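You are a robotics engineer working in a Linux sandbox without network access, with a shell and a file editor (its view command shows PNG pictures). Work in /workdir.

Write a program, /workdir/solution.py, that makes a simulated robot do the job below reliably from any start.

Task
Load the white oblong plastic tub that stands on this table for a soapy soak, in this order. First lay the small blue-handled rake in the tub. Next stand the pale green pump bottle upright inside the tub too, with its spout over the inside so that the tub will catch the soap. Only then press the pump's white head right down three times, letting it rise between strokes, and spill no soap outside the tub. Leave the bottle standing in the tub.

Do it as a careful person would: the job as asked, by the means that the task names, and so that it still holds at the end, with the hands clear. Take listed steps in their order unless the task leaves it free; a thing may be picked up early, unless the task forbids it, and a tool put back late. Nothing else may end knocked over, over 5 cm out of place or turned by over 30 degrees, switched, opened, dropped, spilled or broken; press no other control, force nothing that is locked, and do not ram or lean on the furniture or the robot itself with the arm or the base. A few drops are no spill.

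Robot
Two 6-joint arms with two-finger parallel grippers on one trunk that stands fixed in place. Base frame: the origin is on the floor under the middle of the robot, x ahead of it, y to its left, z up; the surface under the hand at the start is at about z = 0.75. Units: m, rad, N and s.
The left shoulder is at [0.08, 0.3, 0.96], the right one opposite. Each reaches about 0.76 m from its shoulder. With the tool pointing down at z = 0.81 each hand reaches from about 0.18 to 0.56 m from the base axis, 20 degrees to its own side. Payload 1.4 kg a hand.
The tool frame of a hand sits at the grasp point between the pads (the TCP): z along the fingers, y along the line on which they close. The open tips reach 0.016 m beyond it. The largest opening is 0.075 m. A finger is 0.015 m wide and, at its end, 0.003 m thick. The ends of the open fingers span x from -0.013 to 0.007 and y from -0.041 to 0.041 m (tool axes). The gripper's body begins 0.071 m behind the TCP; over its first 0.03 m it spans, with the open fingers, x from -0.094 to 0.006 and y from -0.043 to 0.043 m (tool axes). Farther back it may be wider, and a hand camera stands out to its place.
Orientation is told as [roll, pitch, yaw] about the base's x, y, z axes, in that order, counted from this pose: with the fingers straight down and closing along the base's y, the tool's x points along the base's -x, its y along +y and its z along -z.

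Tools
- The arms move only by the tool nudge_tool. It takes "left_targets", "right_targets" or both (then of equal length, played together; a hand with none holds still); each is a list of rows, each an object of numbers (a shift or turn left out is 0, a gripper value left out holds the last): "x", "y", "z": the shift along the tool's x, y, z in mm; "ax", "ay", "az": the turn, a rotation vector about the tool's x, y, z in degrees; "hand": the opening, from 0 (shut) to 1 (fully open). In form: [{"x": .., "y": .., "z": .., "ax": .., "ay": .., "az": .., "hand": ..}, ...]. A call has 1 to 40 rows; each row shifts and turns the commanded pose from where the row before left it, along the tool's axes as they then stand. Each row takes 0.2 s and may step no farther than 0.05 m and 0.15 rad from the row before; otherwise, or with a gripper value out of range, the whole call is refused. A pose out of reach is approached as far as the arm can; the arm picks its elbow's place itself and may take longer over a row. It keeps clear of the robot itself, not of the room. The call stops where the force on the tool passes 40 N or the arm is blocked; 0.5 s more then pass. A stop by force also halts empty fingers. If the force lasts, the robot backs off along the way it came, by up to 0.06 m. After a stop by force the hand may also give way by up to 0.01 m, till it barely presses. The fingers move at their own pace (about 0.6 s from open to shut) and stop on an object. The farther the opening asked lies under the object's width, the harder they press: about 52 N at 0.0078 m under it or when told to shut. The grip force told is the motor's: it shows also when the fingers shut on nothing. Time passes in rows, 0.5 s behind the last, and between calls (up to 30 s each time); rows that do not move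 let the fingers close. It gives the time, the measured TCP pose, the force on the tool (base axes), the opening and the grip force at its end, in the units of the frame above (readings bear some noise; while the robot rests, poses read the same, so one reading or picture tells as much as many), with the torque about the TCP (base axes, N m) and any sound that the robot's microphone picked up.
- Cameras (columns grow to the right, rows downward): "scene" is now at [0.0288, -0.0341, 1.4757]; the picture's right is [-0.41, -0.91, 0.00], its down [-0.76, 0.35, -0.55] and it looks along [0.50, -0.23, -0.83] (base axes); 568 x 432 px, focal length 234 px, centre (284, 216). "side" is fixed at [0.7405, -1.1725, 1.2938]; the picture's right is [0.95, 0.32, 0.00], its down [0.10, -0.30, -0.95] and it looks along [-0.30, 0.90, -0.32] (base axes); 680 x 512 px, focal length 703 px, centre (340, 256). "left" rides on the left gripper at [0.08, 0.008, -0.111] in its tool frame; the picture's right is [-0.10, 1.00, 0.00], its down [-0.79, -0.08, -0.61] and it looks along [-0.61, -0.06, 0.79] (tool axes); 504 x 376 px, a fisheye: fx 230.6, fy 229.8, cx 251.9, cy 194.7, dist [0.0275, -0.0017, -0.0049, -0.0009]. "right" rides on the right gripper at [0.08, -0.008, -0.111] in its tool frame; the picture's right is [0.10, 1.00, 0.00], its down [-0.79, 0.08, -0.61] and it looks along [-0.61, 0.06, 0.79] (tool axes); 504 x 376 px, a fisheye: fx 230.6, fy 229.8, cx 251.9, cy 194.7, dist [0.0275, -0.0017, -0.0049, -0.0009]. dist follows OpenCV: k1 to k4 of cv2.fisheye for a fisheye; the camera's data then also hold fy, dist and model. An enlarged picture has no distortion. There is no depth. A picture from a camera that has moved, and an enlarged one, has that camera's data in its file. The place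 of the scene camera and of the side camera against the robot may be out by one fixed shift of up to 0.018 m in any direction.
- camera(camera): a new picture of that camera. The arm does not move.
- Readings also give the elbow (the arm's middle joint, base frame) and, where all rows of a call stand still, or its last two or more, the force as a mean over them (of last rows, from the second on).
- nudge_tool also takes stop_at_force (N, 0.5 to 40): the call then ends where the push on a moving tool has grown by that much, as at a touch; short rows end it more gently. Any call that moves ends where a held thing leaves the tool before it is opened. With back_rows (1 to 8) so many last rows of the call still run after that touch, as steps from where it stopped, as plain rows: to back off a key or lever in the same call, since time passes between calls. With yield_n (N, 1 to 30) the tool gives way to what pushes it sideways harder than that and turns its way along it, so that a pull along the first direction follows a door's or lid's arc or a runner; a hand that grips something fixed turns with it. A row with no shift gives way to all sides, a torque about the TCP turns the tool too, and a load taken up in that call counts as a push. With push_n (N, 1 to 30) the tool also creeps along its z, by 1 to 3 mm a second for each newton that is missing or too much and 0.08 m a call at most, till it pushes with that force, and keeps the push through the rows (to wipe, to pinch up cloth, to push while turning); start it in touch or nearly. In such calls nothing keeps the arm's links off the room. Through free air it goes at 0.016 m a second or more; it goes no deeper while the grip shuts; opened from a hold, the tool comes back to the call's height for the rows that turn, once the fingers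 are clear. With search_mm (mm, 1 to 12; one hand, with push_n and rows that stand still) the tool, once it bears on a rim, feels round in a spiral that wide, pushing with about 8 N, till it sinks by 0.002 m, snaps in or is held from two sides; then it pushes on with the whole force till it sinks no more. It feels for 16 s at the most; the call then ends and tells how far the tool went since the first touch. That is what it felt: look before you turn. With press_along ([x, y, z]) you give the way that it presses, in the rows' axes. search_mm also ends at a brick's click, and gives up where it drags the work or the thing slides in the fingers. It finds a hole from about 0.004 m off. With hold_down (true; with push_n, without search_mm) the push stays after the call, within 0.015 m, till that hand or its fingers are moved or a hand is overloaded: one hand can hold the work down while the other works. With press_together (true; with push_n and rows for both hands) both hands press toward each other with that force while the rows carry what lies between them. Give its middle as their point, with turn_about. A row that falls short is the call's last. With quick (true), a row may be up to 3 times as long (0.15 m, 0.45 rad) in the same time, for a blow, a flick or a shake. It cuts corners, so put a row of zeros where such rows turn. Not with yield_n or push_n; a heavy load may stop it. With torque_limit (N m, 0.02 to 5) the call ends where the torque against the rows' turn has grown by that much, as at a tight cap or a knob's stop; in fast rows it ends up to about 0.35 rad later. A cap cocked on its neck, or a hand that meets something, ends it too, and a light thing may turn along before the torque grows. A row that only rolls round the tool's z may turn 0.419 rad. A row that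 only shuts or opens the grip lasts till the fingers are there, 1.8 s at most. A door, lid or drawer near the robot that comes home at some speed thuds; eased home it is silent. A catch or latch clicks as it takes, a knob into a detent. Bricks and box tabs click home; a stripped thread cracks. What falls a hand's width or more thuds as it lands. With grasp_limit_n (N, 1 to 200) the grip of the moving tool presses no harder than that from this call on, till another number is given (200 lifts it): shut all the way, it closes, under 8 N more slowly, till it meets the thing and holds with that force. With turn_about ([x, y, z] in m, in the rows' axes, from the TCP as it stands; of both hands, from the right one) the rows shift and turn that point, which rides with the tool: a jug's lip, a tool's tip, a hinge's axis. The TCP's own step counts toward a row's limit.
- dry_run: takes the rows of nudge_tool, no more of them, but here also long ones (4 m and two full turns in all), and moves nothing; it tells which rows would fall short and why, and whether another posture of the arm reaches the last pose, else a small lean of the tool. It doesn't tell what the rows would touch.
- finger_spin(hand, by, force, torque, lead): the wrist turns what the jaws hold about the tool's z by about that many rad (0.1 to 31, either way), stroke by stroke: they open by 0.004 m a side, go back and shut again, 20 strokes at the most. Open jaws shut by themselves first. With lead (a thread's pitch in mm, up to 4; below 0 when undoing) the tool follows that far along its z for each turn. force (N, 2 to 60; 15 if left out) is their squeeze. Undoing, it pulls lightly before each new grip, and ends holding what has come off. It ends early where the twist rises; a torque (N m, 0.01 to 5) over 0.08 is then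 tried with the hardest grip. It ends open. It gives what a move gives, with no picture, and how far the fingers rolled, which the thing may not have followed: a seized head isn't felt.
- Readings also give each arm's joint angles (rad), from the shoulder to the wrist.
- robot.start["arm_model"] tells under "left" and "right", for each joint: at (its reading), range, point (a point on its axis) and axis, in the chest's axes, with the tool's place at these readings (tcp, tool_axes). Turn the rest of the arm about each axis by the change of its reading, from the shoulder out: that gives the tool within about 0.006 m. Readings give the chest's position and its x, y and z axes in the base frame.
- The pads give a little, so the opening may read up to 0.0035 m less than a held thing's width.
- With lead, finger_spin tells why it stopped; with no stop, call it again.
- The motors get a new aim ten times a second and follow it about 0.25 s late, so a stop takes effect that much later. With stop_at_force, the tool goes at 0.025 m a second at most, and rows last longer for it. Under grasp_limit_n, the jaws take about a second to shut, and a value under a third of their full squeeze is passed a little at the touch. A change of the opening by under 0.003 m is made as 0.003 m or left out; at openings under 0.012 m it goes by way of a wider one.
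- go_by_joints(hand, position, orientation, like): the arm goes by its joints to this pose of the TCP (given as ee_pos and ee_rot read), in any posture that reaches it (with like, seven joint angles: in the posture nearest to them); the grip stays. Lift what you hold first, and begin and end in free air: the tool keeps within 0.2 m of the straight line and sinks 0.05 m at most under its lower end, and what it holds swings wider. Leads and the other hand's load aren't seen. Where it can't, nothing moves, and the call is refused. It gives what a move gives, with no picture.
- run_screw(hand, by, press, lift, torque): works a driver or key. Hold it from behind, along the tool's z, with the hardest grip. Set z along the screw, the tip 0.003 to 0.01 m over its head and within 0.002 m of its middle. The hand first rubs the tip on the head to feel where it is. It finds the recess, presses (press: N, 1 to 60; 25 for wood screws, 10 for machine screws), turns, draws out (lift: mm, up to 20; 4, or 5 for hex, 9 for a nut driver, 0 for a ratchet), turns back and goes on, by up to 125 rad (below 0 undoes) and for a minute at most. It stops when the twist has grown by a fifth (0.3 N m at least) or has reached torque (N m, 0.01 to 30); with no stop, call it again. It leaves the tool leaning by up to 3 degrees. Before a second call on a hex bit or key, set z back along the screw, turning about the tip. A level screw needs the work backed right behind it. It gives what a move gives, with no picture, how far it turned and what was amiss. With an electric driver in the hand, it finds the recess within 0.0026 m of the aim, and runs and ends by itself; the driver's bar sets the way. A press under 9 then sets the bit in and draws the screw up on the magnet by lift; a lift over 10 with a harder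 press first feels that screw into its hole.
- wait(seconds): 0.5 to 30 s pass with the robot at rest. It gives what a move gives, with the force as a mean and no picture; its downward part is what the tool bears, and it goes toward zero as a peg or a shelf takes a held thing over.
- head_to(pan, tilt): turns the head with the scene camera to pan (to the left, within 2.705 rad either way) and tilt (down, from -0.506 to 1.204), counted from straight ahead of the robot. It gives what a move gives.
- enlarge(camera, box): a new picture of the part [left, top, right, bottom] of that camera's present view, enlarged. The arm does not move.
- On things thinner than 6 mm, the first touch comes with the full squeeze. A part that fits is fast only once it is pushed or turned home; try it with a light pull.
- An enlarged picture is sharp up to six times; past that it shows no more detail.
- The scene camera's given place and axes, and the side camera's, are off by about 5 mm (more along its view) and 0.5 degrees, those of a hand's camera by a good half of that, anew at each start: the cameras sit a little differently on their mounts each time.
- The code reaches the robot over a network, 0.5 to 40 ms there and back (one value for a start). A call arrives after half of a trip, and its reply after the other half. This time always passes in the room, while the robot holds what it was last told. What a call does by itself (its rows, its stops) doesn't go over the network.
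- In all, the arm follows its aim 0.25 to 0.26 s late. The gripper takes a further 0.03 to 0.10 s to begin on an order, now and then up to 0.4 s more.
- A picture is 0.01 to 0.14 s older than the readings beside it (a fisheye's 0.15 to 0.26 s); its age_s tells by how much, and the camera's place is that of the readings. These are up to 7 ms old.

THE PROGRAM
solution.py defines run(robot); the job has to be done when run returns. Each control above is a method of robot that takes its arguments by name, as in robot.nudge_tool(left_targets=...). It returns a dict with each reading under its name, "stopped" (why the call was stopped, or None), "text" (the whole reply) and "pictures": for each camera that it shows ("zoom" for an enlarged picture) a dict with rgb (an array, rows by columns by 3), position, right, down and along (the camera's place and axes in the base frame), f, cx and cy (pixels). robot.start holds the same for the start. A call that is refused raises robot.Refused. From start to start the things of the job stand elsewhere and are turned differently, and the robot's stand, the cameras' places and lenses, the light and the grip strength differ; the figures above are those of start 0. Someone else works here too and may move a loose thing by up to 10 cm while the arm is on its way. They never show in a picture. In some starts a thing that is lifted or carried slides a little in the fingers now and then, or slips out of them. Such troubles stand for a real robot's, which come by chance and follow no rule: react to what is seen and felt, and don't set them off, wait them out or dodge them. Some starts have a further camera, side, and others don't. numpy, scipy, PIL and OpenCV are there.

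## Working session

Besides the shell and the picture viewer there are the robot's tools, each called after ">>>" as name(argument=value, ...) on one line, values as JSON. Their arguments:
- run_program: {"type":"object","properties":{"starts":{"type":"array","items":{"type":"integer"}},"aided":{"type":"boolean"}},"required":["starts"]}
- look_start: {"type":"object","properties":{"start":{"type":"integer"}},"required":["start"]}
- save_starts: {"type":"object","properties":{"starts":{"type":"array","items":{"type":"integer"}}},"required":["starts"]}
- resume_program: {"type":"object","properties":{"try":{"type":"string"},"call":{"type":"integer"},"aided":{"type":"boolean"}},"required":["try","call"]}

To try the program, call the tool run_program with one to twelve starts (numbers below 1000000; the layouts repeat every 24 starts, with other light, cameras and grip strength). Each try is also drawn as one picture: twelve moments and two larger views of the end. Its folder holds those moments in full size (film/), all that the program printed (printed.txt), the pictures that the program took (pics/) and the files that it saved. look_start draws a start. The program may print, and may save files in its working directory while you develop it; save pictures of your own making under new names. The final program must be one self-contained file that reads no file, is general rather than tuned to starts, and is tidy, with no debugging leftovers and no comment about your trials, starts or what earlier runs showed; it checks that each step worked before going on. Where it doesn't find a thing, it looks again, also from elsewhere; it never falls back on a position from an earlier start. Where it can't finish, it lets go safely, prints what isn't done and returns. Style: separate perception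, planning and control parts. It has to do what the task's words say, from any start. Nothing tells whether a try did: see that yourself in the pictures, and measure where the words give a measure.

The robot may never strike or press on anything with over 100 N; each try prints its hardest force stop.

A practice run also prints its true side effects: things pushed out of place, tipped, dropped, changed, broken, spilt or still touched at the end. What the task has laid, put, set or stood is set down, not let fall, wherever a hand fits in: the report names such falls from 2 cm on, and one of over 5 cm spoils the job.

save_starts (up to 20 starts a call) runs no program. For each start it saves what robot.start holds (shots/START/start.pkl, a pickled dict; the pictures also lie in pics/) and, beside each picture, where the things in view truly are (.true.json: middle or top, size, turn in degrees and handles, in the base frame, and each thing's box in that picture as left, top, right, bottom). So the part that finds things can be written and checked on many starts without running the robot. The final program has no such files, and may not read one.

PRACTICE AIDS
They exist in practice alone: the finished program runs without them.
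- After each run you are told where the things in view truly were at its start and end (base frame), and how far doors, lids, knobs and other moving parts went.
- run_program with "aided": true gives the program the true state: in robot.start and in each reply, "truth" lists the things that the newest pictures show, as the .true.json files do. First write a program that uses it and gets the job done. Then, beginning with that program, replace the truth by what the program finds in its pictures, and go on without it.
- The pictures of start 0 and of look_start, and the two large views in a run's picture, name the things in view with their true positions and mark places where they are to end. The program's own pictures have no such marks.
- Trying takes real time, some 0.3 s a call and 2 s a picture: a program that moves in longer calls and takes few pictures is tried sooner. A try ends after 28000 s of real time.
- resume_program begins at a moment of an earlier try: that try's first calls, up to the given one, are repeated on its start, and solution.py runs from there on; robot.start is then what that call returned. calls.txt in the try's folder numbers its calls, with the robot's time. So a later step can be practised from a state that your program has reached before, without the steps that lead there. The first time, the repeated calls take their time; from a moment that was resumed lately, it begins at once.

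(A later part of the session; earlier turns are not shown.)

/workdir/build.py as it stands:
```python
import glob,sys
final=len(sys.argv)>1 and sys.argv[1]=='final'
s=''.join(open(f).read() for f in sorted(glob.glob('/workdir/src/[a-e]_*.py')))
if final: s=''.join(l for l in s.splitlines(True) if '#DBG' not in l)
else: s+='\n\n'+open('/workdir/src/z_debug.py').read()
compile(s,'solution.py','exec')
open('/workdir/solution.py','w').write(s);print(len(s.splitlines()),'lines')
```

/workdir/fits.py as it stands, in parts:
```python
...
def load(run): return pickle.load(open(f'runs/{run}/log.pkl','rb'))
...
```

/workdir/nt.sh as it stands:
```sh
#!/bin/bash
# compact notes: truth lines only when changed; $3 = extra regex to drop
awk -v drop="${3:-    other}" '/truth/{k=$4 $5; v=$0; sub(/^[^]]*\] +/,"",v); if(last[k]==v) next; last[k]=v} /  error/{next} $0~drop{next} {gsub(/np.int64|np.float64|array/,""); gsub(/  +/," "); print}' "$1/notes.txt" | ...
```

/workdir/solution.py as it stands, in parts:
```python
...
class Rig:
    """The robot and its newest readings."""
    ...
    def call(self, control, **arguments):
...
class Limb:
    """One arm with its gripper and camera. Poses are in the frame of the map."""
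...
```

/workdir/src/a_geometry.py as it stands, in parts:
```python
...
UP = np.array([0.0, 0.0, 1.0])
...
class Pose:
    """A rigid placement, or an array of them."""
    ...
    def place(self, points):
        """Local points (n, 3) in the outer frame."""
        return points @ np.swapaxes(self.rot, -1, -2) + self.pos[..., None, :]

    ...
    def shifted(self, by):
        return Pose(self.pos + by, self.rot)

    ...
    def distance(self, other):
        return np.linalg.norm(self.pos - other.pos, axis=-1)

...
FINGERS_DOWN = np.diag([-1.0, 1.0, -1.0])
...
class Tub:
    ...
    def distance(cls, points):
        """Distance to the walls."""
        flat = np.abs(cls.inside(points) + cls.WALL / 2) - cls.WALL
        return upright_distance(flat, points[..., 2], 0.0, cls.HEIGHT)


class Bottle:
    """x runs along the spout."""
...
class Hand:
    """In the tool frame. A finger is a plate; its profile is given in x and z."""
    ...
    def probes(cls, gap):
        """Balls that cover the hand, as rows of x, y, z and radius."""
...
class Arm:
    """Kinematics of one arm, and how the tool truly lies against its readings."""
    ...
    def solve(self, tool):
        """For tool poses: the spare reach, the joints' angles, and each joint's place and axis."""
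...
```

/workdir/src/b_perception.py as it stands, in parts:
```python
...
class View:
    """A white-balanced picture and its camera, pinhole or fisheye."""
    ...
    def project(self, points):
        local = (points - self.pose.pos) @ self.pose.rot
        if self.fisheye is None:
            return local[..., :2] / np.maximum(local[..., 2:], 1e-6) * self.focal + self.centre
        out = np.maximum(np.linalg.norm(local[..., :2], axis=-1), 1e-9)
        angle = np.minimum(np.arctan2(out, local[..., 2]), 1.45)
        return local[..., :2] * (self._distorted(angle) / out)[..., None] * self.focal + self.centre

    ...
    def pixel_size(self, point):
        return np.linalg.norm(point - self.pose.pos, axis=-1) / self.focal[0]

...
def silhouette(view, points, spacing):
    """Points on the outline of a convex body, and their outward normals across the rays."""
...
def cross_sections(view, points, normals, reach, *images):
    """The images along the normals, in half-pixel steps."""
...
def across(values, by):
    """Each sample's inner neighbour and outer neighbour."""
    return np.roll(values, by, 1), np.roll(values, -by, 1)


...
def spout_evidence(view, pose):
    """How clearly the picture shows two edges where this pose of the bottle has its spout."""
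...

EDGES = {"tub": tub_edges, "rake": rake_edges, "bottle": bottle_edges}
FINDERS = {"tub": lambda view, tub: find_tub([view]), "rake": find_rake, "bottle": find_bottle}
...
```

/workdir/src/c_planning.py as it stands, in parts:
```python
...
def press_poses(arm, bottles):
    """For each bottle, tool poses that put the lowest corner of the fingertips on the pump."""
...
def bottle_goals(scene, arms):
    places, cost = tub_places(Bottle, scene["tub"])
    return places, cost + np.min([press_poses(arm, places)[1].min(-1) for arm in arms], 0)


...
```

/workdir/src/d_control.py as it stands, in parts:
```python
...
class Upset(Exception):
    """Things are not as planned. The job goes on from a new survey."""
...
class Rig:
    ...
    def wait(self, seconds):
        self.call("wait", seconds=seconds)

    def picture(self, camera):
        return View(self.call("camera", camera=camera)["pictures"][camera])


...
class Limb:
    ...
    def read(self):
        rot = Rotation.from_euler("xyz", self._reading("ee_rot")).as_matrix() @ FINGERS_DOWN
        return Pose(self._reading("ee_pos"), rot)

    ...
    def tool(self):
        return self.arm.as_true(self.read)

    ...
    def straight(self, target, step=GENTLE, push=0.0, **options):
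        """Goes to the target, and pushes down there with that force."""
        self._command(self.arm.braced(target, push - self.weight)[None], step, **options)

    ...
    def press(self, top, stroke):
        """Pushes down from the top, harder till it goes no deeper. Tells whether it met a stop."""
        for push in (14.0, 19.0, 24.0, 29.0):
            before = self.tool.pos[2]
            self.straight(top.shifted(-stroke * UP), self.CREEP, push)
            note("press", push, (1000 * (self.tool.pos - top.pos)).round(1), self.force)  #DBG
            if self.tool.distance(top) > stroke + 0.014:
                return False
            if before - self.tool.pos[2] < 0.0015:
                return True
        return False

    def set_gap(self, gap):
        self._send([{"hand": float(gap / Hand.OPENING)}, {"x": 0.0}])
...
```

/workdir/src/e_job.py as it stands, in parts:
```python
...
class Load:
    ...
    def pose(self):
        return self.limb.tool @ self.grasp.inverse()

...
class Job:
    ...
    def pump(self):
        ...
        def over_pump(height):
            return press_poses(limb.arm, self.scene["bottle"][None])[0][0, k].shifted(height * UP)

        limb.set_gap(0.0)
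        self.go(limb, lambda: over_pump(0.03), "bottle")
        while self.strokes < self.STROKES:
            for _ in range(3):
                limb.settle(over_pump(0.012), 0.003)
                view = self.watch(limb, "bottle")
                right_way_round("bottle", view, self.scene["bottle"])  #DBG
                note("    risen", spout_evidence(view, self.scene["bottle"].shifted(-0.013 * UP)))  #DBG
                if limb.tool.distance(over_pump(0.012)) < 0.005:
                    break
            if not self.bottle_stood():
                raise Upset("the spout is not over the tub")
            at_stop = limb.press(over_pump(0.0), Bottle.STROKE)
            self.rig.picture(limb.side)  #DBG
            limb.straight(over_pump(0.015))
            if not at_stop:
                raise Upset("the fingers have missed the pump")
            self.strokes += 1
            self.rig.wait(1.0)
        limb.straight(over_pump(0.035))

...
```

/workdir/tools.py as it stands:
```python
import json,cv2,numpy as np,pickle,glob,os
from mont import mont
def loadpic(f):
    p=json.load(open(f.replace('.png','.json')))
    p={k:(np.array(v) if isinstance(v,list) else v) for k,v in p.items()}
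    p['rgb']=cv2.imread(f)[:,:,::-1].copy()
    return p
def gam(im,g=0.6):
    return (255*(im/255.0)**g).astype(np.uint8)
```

```bash
cd /workdir && python - <<'E'
import re
def sub(f,a,b):
    s=open(f).read(); assert s.count(a)==1,(f,a,s.count(a)); open(f,'w').write(s.replace(a,b))
sub('src/d_control.py','''        """Pushes down from the top, harder till it goes no deeper. Tells whether it met a stop."""
        for push in (14.0, 19.0, 24.0, 29.0):
            before = self.tool.pos[2]
            self.straight(top.shifted(-stroke * UP), self.CREEP, push)
            note("press", push, (1000 * (self.tool.pos - top.pos)).round(1), self.force)  #DBG
            if self.tool.distance(top) > stroke + 0.014:
                return False
            if before - self.tool.pos[2] < 0.0015:
                return True
        return False
''','''        """Pushes down from the top, harder till it goes no deeper. Tells whether it met a stop."""
        borne = False
        with contextlib.suppress(Upset):  # The robot may itself end a push that goes no deeper.
            for push in (14.0, 19.0, 22.0):
                before = self.tool.pos[2]
                self.straight(top.shifted(-stroke * UP), self.CREEP, push)
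                note("press", push, (1000 * (self.tool.pos - top.pos)).round(1), self.force)  #DBG
                borne = self.tool.distance(top) < stroke + 0.022
                if not borne or before - self.tool.pos[2] < 0.003:
                    break
        return borne
''')
sub('src/b_perception.py','''EDGES = {"tub"''','''def head_evidence(view, pose):
    """How clearly the picture shows an outline where this pose of the bottle has the pump's head."""
    points, normals = silhouette(view, pose.place(Bottle.HEAD), 0.002)
    offsets, usable, grey = cross_sections(view, points, normals, 0.0015, np.log(view.grey + 5))
    near = np.abs(offsets) < 0.0015
    slopes = np.abs(np.subtract(*across(grey, 2)))[usable[:, near].all(1)][:, near].max(1)
    return np.sqrt(np.minimum(slopes, 0.15)).sum() / max(len(slopes), 1)


def pump_is_down(view, bottle):
    up, down = (max(head_evidence(view, bottle.shifted((error - depth) * UP))
                    for error in np.linspace(-0.003, 0.003, 7)) for depth in (0.0, Bottle.STROKE))
    note("    risen", round(up / down, 2))  #DBG
    return down > 1.1 * up


EDGES = {"tub"''')
sub('src/e_job.py','''                note("    risen", spout_evidence(view, self.scene["bottle"].shifted(-0.013 * UP)))  #DBG
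''','')
sub('src/e_job.py','''            at_stop = limb.press(over_pump(0.0), Bottle.STROKE)
            self.rig.picture(limb.side)  #DBG
            limb.straight(over_pump(0.015))
            if not at_stop:
                raise Upset("the fingers have missed the pump")
            self.strokes += 1
            self.rig.wait(1.0)
''','''            if pump_is_down(view, self.scene["bottle"]):
                raise Upset("the pump has not risen")
            pressed = limb.press(over_pump(0.0), Bottle.STROKE)
            self.strokes += int(pressed)
            self.rig.picture(limb.side)  #DBG
            limb.straight(over_pump(0.015))
            if not pressed:
                raise Upset("the fingers have missed the pump")
            self.rig.wait(1.0)
''')
sub('src/c_planning.py','''    return places, cost + np.min([press_poses(arm, places)[1].min(-1) for arm in arms], 0)''',
'''    return places, cost + 2 * np.min([press_poses(arm, places)[1].min(-1) for arm in arms], 0)''')
E
cat > t12.py <<'E'
from dev import *
import pickle
C=pickle.load(open('/tmp/press.pkl','rb'))
def mk(d):
    v=View.__new__(View);vars(v).update(d);v.pose=Pose(*d['pose']);return v
R=[]
def note(*a): R.append(a[1])
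import dev; dev.note=note
for r,cs in C.items():
    for kind,n,v,p,t,pu in cs:
        if kind=='up': pump_is_down(mk(v),Pose(*p))
print(np.sort(R)[:10],np.median(R))
R.clear()
for r,cs in C.items():
    for kind,n,v,p,t,pu in cs:
        if kind=='up': pump_is_down(mk(v),Pose(*p).shifted(0.013*UP))
print(np.percentile(R,[0,25,50,75,100]))
E
python t12.py; cat t6.py | head -50
```

```text
[1.08 1.08 1.09 1.12 1.13 1.13 1.14 1.14 1.15 1.15] 1.245
[0.60000002 0.94       0.995      1.03749996 1.10000002]
from dev import *
import time,sys
class FakeTable:
    def __init__(s,T):
        s.front=[t for t in T if 'top' in t['name'] and 'table drawer' in t['name'] or t['name']=='centre table drawer'][0]['handles'][0][0]-0.003
        s.T=T
    def room_at(s,p): return np.clip(np.minimum(p[...,0]-s.front,s.front+0.25-p[...,0]),0,1)
def truth_of(s):
    T=[]
    for f in sorted(glob.glob(f'shots/{s}/pics/*.true.json')): T+=json.load(open(f))['things']
    return T
arms=[Arm('left'),Arm('right')]
H=[rake_handling(),bottle_handling()]
if __name__=='__main__':
  g=H[1].grasps;print([(round(np.degrees(np.arctan2(-r[0,1],r[1,1]))),round(np.degrees(np.arccos(min(1,-r[2,2])))),round(c,1)) for r,c in zip(g.rot,H[1].costs)])
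  for s in range(0,24):
    T=truth_of(s);scene=dict(tub=tr(T,TB),rake=tr(T,RK),bottle=tr(T,BT))
    if any(v is None for v in scene.values()): print(s,'missing');continue
    table=FakeTable(T);o=f'{s}:';t=time.time()
    for h in H:
        for hop in range(4):
            X=Transfer(h,scene,table,arms);c,a,k=X.best_grasp(scene[h.name],h.opening)
            if not np.isfinite(c): o+=' NOPLAN';break
            P,Ls=X.best_places(arms[a],h.grasps[k],h.backs[k])
            st=(scene[h.name]@h.grasps[k]).shifted(LIFT*UP);pr=np.concatenate([Hand.probes(h.width),at_height(h.grasps[k].local(h.shape.PROBES),0)])
            for i in range(20):
                w=route(arms[a],st,(P[i]@h.grasps[k]).shifted(Ls[i]*UP),pr,X.obstacles)
                if w is not None: break
            scene[h.name]=P[i]
            o+=f" {h.name[0]}{'LR'[a]} c{c:.1f} l{np.degrees(np.arccos(min(1,-h.grasps.rot[k,2,2]))):.0f} i{i} z{w.pos[:,2].max() if w is not None else 0:.2f}"
            if Ls[i]>LIFT: break
    l=scene['tub'].inverse()@scene['bottle'];pc=[press_poses(a,scene['bottle'][None])[1][0] for a in arms]
    print(o,f'noz{nozzle_inside(l):.3f} room{room_in_tub(Bottle,l):.3f} press{np.argmin(pc)}',f'{time.time()-t:.1f}s',flush=True)
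```

```bash
cd /workdir && python build.py && cp solution.py /tmp/sol_dbg.py && cat >> solution.py <<'E'


def run(robot):
    rig = Rig(robot)
    rig.wait(0.5)
    limb = Limb(rig, "right")
    top = limb.tool.shifted(-0.012 * UP)
    for rep in range(2):
        for push in (0, 2, 4, 6, 8, 10, 12, 14, 19):
            limb.straight(top, limb.CREEP, push)
            r = rig.call("camera", camera="right")
            print(push, (1000 * (limb.tool.pos - top.pos)).round(1), limb.force, [t.get("now") for t in r.get("truth", []) if "s pump" in t["name"]])
        limb.straight(top.shifted(0.012 * UP))
        for k in range(3):
            r = rig.call("camera", camera="right")
            print("up", r["time_s"], [t.get("now") for t in r.get("truth", []) if "s pump" in t["name"]])
            rig.wait(0.5)
E
```

```text
1863 lines
```

>>> resume_program(try="011_start23", call=141, aided=true)

```text
start 23: the program crashed; ended at 194 s after 21 calls; force stops 0; side effects: soap pump was pressed out of turn; picture: runs/012_start23/film.png
truly, at the start (base frame, m): brush-cleaning rake middle [0.44, 0.26, 0.757], turned 2.0 degrees; soaking tub top [0.436, -0.067, 0.753], turned -1.0 degrees; refill pump bottle middle [0.433, 0.119, 0.813], turned 118.0 degrees; refill bottle's pump middle [0.443, 0.124, 0.909], slid to -0.0 (shut 0.0, open 0.013); sponge middle [0.6, 0.4, 0.766]; soaking tub middle [0.436, -0.067, 0.787], turned -1.0 degrees; old toothbrush middle [0.61, 0.165, 0.758], turned -10.0 degrees; lilac hairbrush middle [0.656, 0.31, 0.764], turned 3.0 degrees; top left table drawer middle [0.456, 0.436, 0.619], slid to 0.0 (shut 0.0, open 0.344); top right table drawer middle [0.456, -0.444, 0.619], slid to 0.0 (shut 0.0, open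 0.344); mint hairbrush middle [0.726, -0.348, 0.764], turned 6.0 degrees; plastic cup middle [0.755, 0.4, 0.8], turned -90.0 degrees; flat hair tangle middle [0.767, -0.345, 0.782]; centre table drawer middle [0.456, -0.005, 0.618], slid to 0.0 (shut 0.0, open 0.344); pink hairbrush middle [0.729, -0.468, 0.764], turned -5.0 degrees; hair dryer plug middle [0.628, 0.625, 0.791], turned -90.0 degrees
truly, at the end (base frame, m): brush-cleaning rake middle [0.383, -0.054, 0.761], turned -1.0 degrees; soaking tub top [0.436, -0.067, 0.753], turned -1.0 degrees; refill pump bottle middle [0.5, -0.08, 0.817], turned -91.0 degrees; refill bottle's pump middle [0.489, -0.08, 0.913], slid to -0.0 (shut 0.0, open 0.013); soaking tub middle [0.436, -0.067, 0.787], turned -1.0 degrees; old toothbrush middle [0.61, 0.165, 0.758], turned -10.0 degrees; centre table drawer middle [0.456, -0.005, 0.618], slid to 0.0 (shut 0.0, open 0.344); hair dryer plug middle [0.628, 0.625, 0.791], turned -90.0 degrees; mint hairbrush middle [0.726, -0.348, 0.764], turned 6.0 degrees; sponge middle [0.6, 0.4, 0.766]; flat hair tangle middle [0.767, -0.345, 0.782]; top left table drawer middle [0.456, 0.436, 0.619], slid to 0.0 (shut 0.0, open 0.344); round hair tangle middle [0.806, -0.338, 0.782]
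truly, parts that move: refill bottle's pump slides from 0 (shut) to 13 (open) mm: -0 at the start, -0 to 13 on the way, -0 at the end; top left table drawer slides from 0 (shut) to 344 (open) mm: 0 at the start, 0 to 0 on the way, 0 at the end; top right table drawer slides from 0 (shut) to 344 (open) mm: 0 at the start, 0 to 0 on the way, 0 at the end; centre table drawer slides from 0 (shut) to 344 (open) mm: 0 at the start, 0 to 0 on the way, 0 at the end; middle left table drawer slides from 0 (shut) to 344 (open) mm: 0 at the start, 0 to 0 on the way, 0 at the end
0 [0.4 0.2 4.3] [6.3 2.1 2.1] [0.0013]
2 [-0.1 -0.2  4.1] [-4.1 -3.7 -1.5] [0.0007]
4 [-0.2  0.4  1.5] [1.8 0.  3.1] [0.0027]
6 [-0.4  0.3  1. ] [ 1.2 -1.   3.2] [0.003]
8 [-0.5 -0.1 -2. ] [-4.3 -1.9  3.9] [0.0052]
10 [-0.5 -0.1 -4.5] [-3.5 -1.2  5.5] [0.0069]
12 [-1.1  0.9 -7.3] [-0.3 -1.1  9.1] [0.0092]
14 [ -1.4   0.3 -10.5] [-2.  -2.2  9.8] [0.0118]
19 [ -1.8   0.4 -14. ] [-2.4 -1.5 16. ] [0.013]
Traceback (most recent call last):
  File "solution.py", line 1879, in run
    print("up", r["time_s"], [t.get("now") for t in r.get("truth", []) if "s pump" in t["name"]])
                ~^^^^^^^^^^
KeyError: 'time_s'
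```

```bash
cd /workdir && ls runs/012_start23 runs/011_start23 | grep -v json | head -30; cat runs/011_start23/printed.txt | head -5; grep -n "truth pump" runs/011_start23/notes.txt | head -3; grep -l "out of turn" -r runs/*/*.txt; python - <<'E'
import pickle,glob
for d in sorted(glob.glob('runs/009*')+glob.glob('runs/01[01]*')):
    L=[e for e in pickle.load(open(d+'/log.pkl','rb')) if e['kind']=='call']
    v=[(e['n'],t.get('now')) for e in L for t in e['reply'].get('truth') or [] if "s pump" in t['name'] and abs(t.get('now',0))>0.00005]
    print(d,v[:5])
E
```

```text
runs/011_start23:
calls.txt
film
film.png
log.pkl
notes.txt
pics
printed.txt
solution.py

runs/012_start23:
calls.txt
film
film.png
notes.txt
pics
printed.txt
solution.py
Looking again: the fingers have missed the pump.
Looking again: the fingers have missed the pump.
Looking again: the right arm was stopped: stopped in row 6 (right hand): the arm was blocked (hand on something outside); the commanded pose is now the measured one.
Looking again: the fingers have missed the pump.
Looking again: the fingers have missed the pump.
280:[145 186.7]       truth pump 0.013
319:[165 214.8]       truth pump 0.013
406:[205 271.6]       truth pump 0.013
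runs/009_start0 [(104, 0.013), (105, 0.013), (106, 0.013), (111, 0.013), (112, 0.013)]
runs/010_start10 [(103, 0.0004), (104, 0.0004), (105, 0.0003), (162, 0.013), (163, 0.013)]
runs/010_start11 [(170, 0.013), (171, 0.013), (172, 0.013), (177, 0.013), (178, 0.013)]
runs/010_start12 [(136, 0.013), (137, 0.013), (138, 0.013), (143, 0.013), (144, 0.013)]
runs/010_start13 [(103, 0.013), (104, 0.013), (105, 0.013), (110, 0.013), (111, 0.013)]
runs/010_start14 [(140, 0.013), (141, 0.013), (142, 0.013), (147, 0.013), (148, 0.013)]
runs/010_start15 [(101, 0.013), (102, 0.013), (103, 0.013), (109, 0.013), (110, 0.013)]
runs/010_start16 [(136, 0.013), (137, 0.013), (138, 0.013), (144, 0.013), (145, 0.013)]
runs/010_start17 [(104, 0.013), (105, 0.013), (106, 0.013), (111, 0.013), (112, 0.013)]
runs/010_start3 [(172, 0.0007), (173, 0.0007), (174, 0.013), (175, 0.013), (176, 0.013)]
runs/010_start5 [(142, 0.013), (143, 0.013), (144, 0.013), (149, 0.013), (150, 0.013)]
runs/010_start8 [(71, 0.0002), (72, 0.0025), (166, 0.013), (167, 0.013), (168, 0.013)]
runs/010_start9 [(125, 0.013), (126, 0.013), (127, 0.013), (133, 0.013), (134, 0.013)]
runs/011_start18 [(176, 0.013), (177, 0.013), (178, 0.013), (184, 0.013), (185, 0.013)]
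runs/011_start19 [(103, 0.013), (104, 0.013), (105, 0.013), (110, 0.013), (111, 0.013)]
runs/011_start20 [(182, 0.013), (183, 0.013), (184, 0.013), (189, 0.013), (190, 0.013)]
runs/011_start21 [(143, 0.013), (144, 0.013), (145, 0.013), (150, 0.013), (151, 0.013)]
runs/011_start22 [(175, 0.013), (176, 0.013), (177, 0.013), (182, 0.013), (183, 0.013)]
runs/011_start23 [(142, 0.013), (143, 0.013), (144, 0.013), (145, 0.013), (162, 0.013)]
runs/011_start25 [(139, 0.013), (140, 0.013), (141, 0.013), (147, 0.013), (148, 0.013)]
runs/011_start26 [(144, 0.013), (145, 0.013), (146, 0.013), (151, 0.013), (152, 0.013)]
runs/011_start27 [(140, 0.013), (141, 0.013), (142, 0.013), (147, 0.013), (148, 0.013)]
runs/011_start28 [(144, 0.013), (145, 0.013), (146, 0.013), (154, 0.013), (155, 0.013)]
runs/011_start30 [(181, 0.013), (182, 0.013), (183, 0.013), (189, 0.013), (190, 0.013)]
runs/011_start31 [(36, 0.0007), (37, 0.0019), (38, 0.0033), (39, 0.0036), (40, 0.0036)]
```

View /workdir/runs/012_start23/film.png

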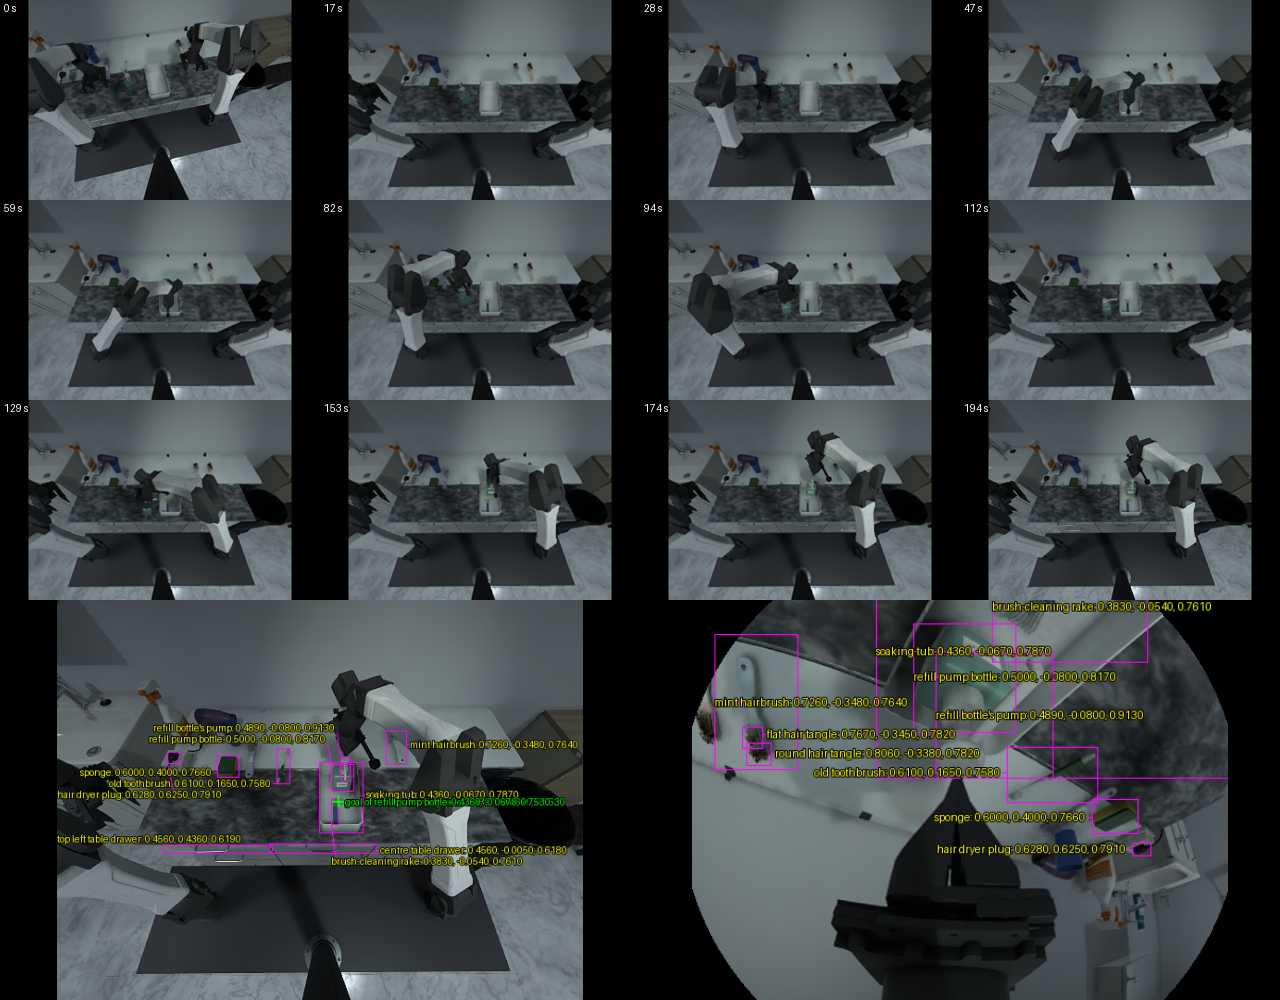

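```bash
cd /workdir && ./nt.sh runs/011_start31 200 '    other|way ' | head -42; python - <<'E'
import pickle
L=[e for e in pickle.load(open('runs/011_start31/log.pkl','rb')) if e['kind']=='call']
for e in L:
    if 26<=e['n']<=46:
        r=e['reply']; s='left' if 'left_targets' in e['arguments'] else 'right'
        print(e['n'],e['control'],r.get(s+'_ee_pos'),r.get(s+'_ee_rot'),r.get(s+'_wrist_force'),r.get(s+'_elbow'),[t.get('now') for t in r.get('truth') or [] if "s pump" in t['name']])
E
```

```text
[8 11.5] truth g rake [0.402, 0.214, 0.757] -49.0 0 [0.75, 0.764]
[8 11.5] truth bottle [0.485, 0.032, 0.813] -150.0 0 [0.75, 0.877]
[8 11.5] truth ng tub [0.495, -0.188, 0.787] 7.0 0 [0.75, 0.825]
[13 11.5] survey {'tub': '(0.5083,-0.1901,0.7500 y7.3 t0.0)', 'bottle': '(0.5006,0.0305,0.7500 y120.6 t0.0)', 'rake': '(0.4016,0.2283,0.7500 y-49.1 t0.0)'} missing []
[13 11.5] plan rake 2.9698806787492855 0 2 (0.0000,0.0000,0.0175 y180.0 t180.0)
[16 20.0] look left True ((263), 303) tool (0.3848,0.2317,0.9552 y130.6 t178.3)
[18 22.3] look left True ((164), 192) tool (0.4056,0.2261,0.8572 y130.7 t179.4)
[18 22.3] refit rake (0.4022,0.2284,0.7500 y-49.4 t0.0) 1.0 92 [0.5 0.1 0. ]
[21 25.1] look left True ((115), 135) tool (0.4058,0.2264,0.8058 y130.7 t179.6)
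[21 25.1] refit rake (0.4023,0.2283,0.7500 y-49.5 t0.0) 1.0 90 [ 0.2 -0.1 0. ]
[23 28.5] at grasp (-0.0015,0.0001,-0.0013 y-0.2 t0.4)
[26 31.4] truth g rake [0.399, 0.216, 0.796] -49.0 1 [0.788, 0.804]
[26 31.4] look left True ((153), 167) tool (0.3999,0.2283,0.8081 y130.6 t179.0)
[26 31.4] held ('(0.4003,0.2293,0.7866 y-49.2 t0.7)', (1.0), 39, ([ 0.7, 0.8, -2.8, -0. , -0.6, 0.3])) gap 0.017
[26 31.4] place (0.3700,0.0600,0.7500 y60.0 t0.0) 0.04
[28 36.5] truth g rake [0.31, 0.145, 0.798] 47.0 1 [0.789, 0.806]
[28 36.5] look left True ((125), 154) tool (0.3108,0.1272,0.8102 y-133.4 t178.8)
[28 36.5] held ('(0.3110,0.1298,0.7872 y47.0 t1.4)', (1.0), 37, ([ 2.5, 0.7, -1.5, -0.1, -1.3, 0.2])) gap 0.017
[30 38.9] truth g rake [0.368, 0.08, 0.802] 60.0 2 [0.793, 0.811]
[30 38.9] look left True ((97), 127) tool (0.3733,0.0596,0.8141 y-120.4 t178.2)
[30 38.9] held ('(0.3722,0.0615,0.7912 y60.1 t0.9)', (0.97), 38, ([-0.5, 0.2, 0.1, -0. , 0.6, 0.1])) gap 0.017
[32 41.8] sink [ -2.5 0.3 -27.7] 5.6 [0.8 0.6 0.9]
[33 43.1] sink [ -1.8 0.4 -17.6] 6.5 [0.4 0.5 1.1]
[34 44.2] sink [ -0.5 1. -11.6] 6.0 [ 0.6 -0.3 1.2]
[35 45.3] sink [ 0.4 0.5 -6.1] 5.5 [-1.2 1.6 1.7]
[36 46.5] sink [-1. 1.1 -3.2] 7.6 [-0.4 0.2 2.2]
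[37 47.6] sink [-3.2 2.8 -0.5] 9.9 [-1.1 0.1 3.6]
[38 48.7] sink [-6.6 3.9 2.3] 12.1 [-1.6 0.8 4. ]
[39 49.8] sink [-6.8 4.8 3.2] 16.2 [-2.2 1.9 6.2]
[40 51.1] down (0.3774,0.0551,0.7471 y60.1 t2.7) for (0.3700,0.0600,0.7500 y60.0 t0.0) [0.8 0.2 1.7]
[43 54.4] truth g rake [0.37, 0.075, 0.757] 57.0 0 [0.75, 0.764]
[43 54.4] truth bottle [0.486, 0.032, 0.813] -150.0 0 [0.75, 0.877]
[43 54.4] look left True ((104), 125) tool (0.3755,0.0541,0.8514 y-120.4 t178.2)
[43 54.4] refit rake (0.3726,0.0559,0.7500 y57.3 t0.0) 0.99 92 [-4.8 0.8 0. ]
[51 60.8] survey {'tub': '(0.5083,-0.1901,0.7500 y7.3 t0.0)', 'bottle': '(0.5014,0.0301,0.7500 y119.6 t0.0)', 'rake': '(0.3728,0.0558,0.7500 y56.7 t0.0)'} missing []
[51 60.8] plan rake 0.8563745617879384 1 3 (-0.0028,0.0000,0.0185 y180.0 t170.0)
[54 70.2] look right True ((143), 187) tool (0.3338,-0.0164,0.9126 y-124.4 t172.4)
[56 72.3] look right True ((94), 120) tool (0.3699,0.0491,0.8535 y-123.2 t170.4)
[56 72.3] refit rake (0.3731,0.0562,0.7500 y57.0 t0.0) 0.99 88 [0.3 0.4 0. ]
[59 75.2] look right True ((54), 76) tool (0.3740,0.0542,0.8087 y-123.4 t169.6)
[59 75.2] refit rake (0.3731,0.0564,0.7500 y57.1 t0.0) 0.92 86 [0. 0.2 0. ]
[61 78.6] at grasp (0.0008,0.0006,0.0008 y0.1 t0.1)
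26 camera None None None None [-0.0]
27 nudge_tool [0.2956, 0.1315, 0.8074] [-0.003, 0.024, 0.825] [3.3, -0.1, -0.4] [0.1549, 0.2531, 1.209] [-0.0]
28 camera None None None None [-0.0]
29 nudge_tool [0.3574, 0.0631, 0.8125] [0.007, 0.039, 1.051] [-3.8, 1.6, 0.0] [0.1989, 0.2169, 1.1818] [-0.0]
30 camera None None None None [-0.0]
31 nudge_tool [0.3571, 0.0621, 0.8133] [0.012, 0.037, 1.051] [-2.9, 2.7, 0.9] [0.1991, 0.2159, 1.182] [-0.0]
32 nudge_tool [0.3578, 0.061, 0.7989] [0.007, 0.033, 1.05] [0.8, 0.6, 0.9] [0.2049, 0.212, 1.178] [-0.0]
33 nudge_tool [0.3571, 0.0609, 0.7888] [0.007, 0.033, 1.05] [0.4, 0.5, 1.1] [0.2081, 0.2099, 1.175] [-0.0]
34 nudge_tool [0.3558, 0.0603, 0.7828] [0.007, 0.033, 1.05] [0.6, -0.3, 1.2] [0.21, 0.2081, 1.1731] [-0.0]
35 nudge_tool [0.3549, 0.0608, 0.7773] [0.007, 0.033, 1.05] [-1.2, 1.6, 1.7] [0.212, 0.2069, 1.1708] [-0.0]
36 nudge_tool [0.3563, 0.0602, 0.7744] [0.004, 0.033, 1.05] [-0.4, 0.2, 2.2] [0.2131, 0.2062, 1.17] [0.0007]
37 nudge_tool [0.3585, 0.0585, 0.7717] [-0.011, 0.033, 1.049] [-1.1, 0.1, 3.6] [0.2141, 0.205, 1.1691] [0.0019]
38 nudge_tool [0.3619, 0.0574, 0.7689] [-0.024, 0.035, 1.051] [-1.6, 0.8, 4.0] [0.2148, 0.2049, 1.1679] [0.0033]
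39 nudge_tool [0.3621, 0.0565, 0.768] [-0.028, 0.035, 1.049] [-2.2, 1.9, 6.2] [0.216, 0.204, 1.168] [0.0036]
40 nudge_tool [0.3619, 0.057, 0.7684] [-0.026, 0.035, 1.05] [0.8, 0.2, 1.7] [0.216, 0.205, 1.168] [0.0036]
41 nudge_tool [0.3619, 0.0569, 0.7685] [-0.026, 0.035, 1.049] [1.7, -1.4, 0.5] [0.2152, 0.205, 1.1681] [0.0036]
42 nudge_tool [0.3606, 0.0579, 0.8502] [0.035, 0.033, 1.051] [0.1, 0.4, -2.4] [0.1939, 0.2183, 1.1858] [-0.0]
43 camera None None None None [-0.0]
44 wait [0.2795, -0.5203, 0.9794] [-0.007, -0.186, -0.796] [2.2, -1.3, 0.7] [0.1008, -0.34, 1.221] [-0.0]
45 nudge_tool [0.267, 0.5243, 0.9792] [0.024, -0.185, 0.812] [2.4, 2.9, 0.9] [0.0961, 0.338, 1.2219] [-0.0]
46 camera None None None None [-0.0]
```

```bash
cd /workdir && cat > t13.py <<'E'
from dev import *
import pickle
S=pickle.load(open('shots/0/start.pkl','rb'))
v=View(S['pictures']['side']); sc=5
im=cv2.resize(gam(np.asarray(S['pictures']['side']['rgb'],float)[:,:,::-1],0.6),None,fx=sc,fy=sc,interpolation=cv2.INTER_CUBIC)
read=Pose(S['right_ee_pos'],Rotation.from_euler('xyz',S['right_ee_rot']).as_matrix()@FINGERS_DOWN)
P=Hand.probes(0.075)
for p,r in zip(read.place(P[:,:3]),P[:,3]):
    u=(v.project(p)+.5)*sc-.5; cv2.circle(im,(int(u[0]),int(u[1])),max(1,int(r/v.pixel_size(p)*sc)),(0,255,0),1)
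_,_,places,axes=Arm('right').solve(read)
print(axes[4])
for p in list(places)+[places[4]+k*np.array([1,0,0]) for k in (0.02,0.04,0.06,0.08,0.1)]:
    u=(v.project(p)+.5)*sc-.5; cv2.circle(im,(int(u[0]),int(u[1])),3,(0,0,255),-1)
c=((v.project(places[4])+.5)*sc).astype(int)
cv2.imwrite('v/a.png',im[max(0,c[1]-550):c[1]+700,max(0,c[0]-700):c[0]+500])
E
python t13.py
```

```text
[0.99998277 0.00550699 0.00203143]
```

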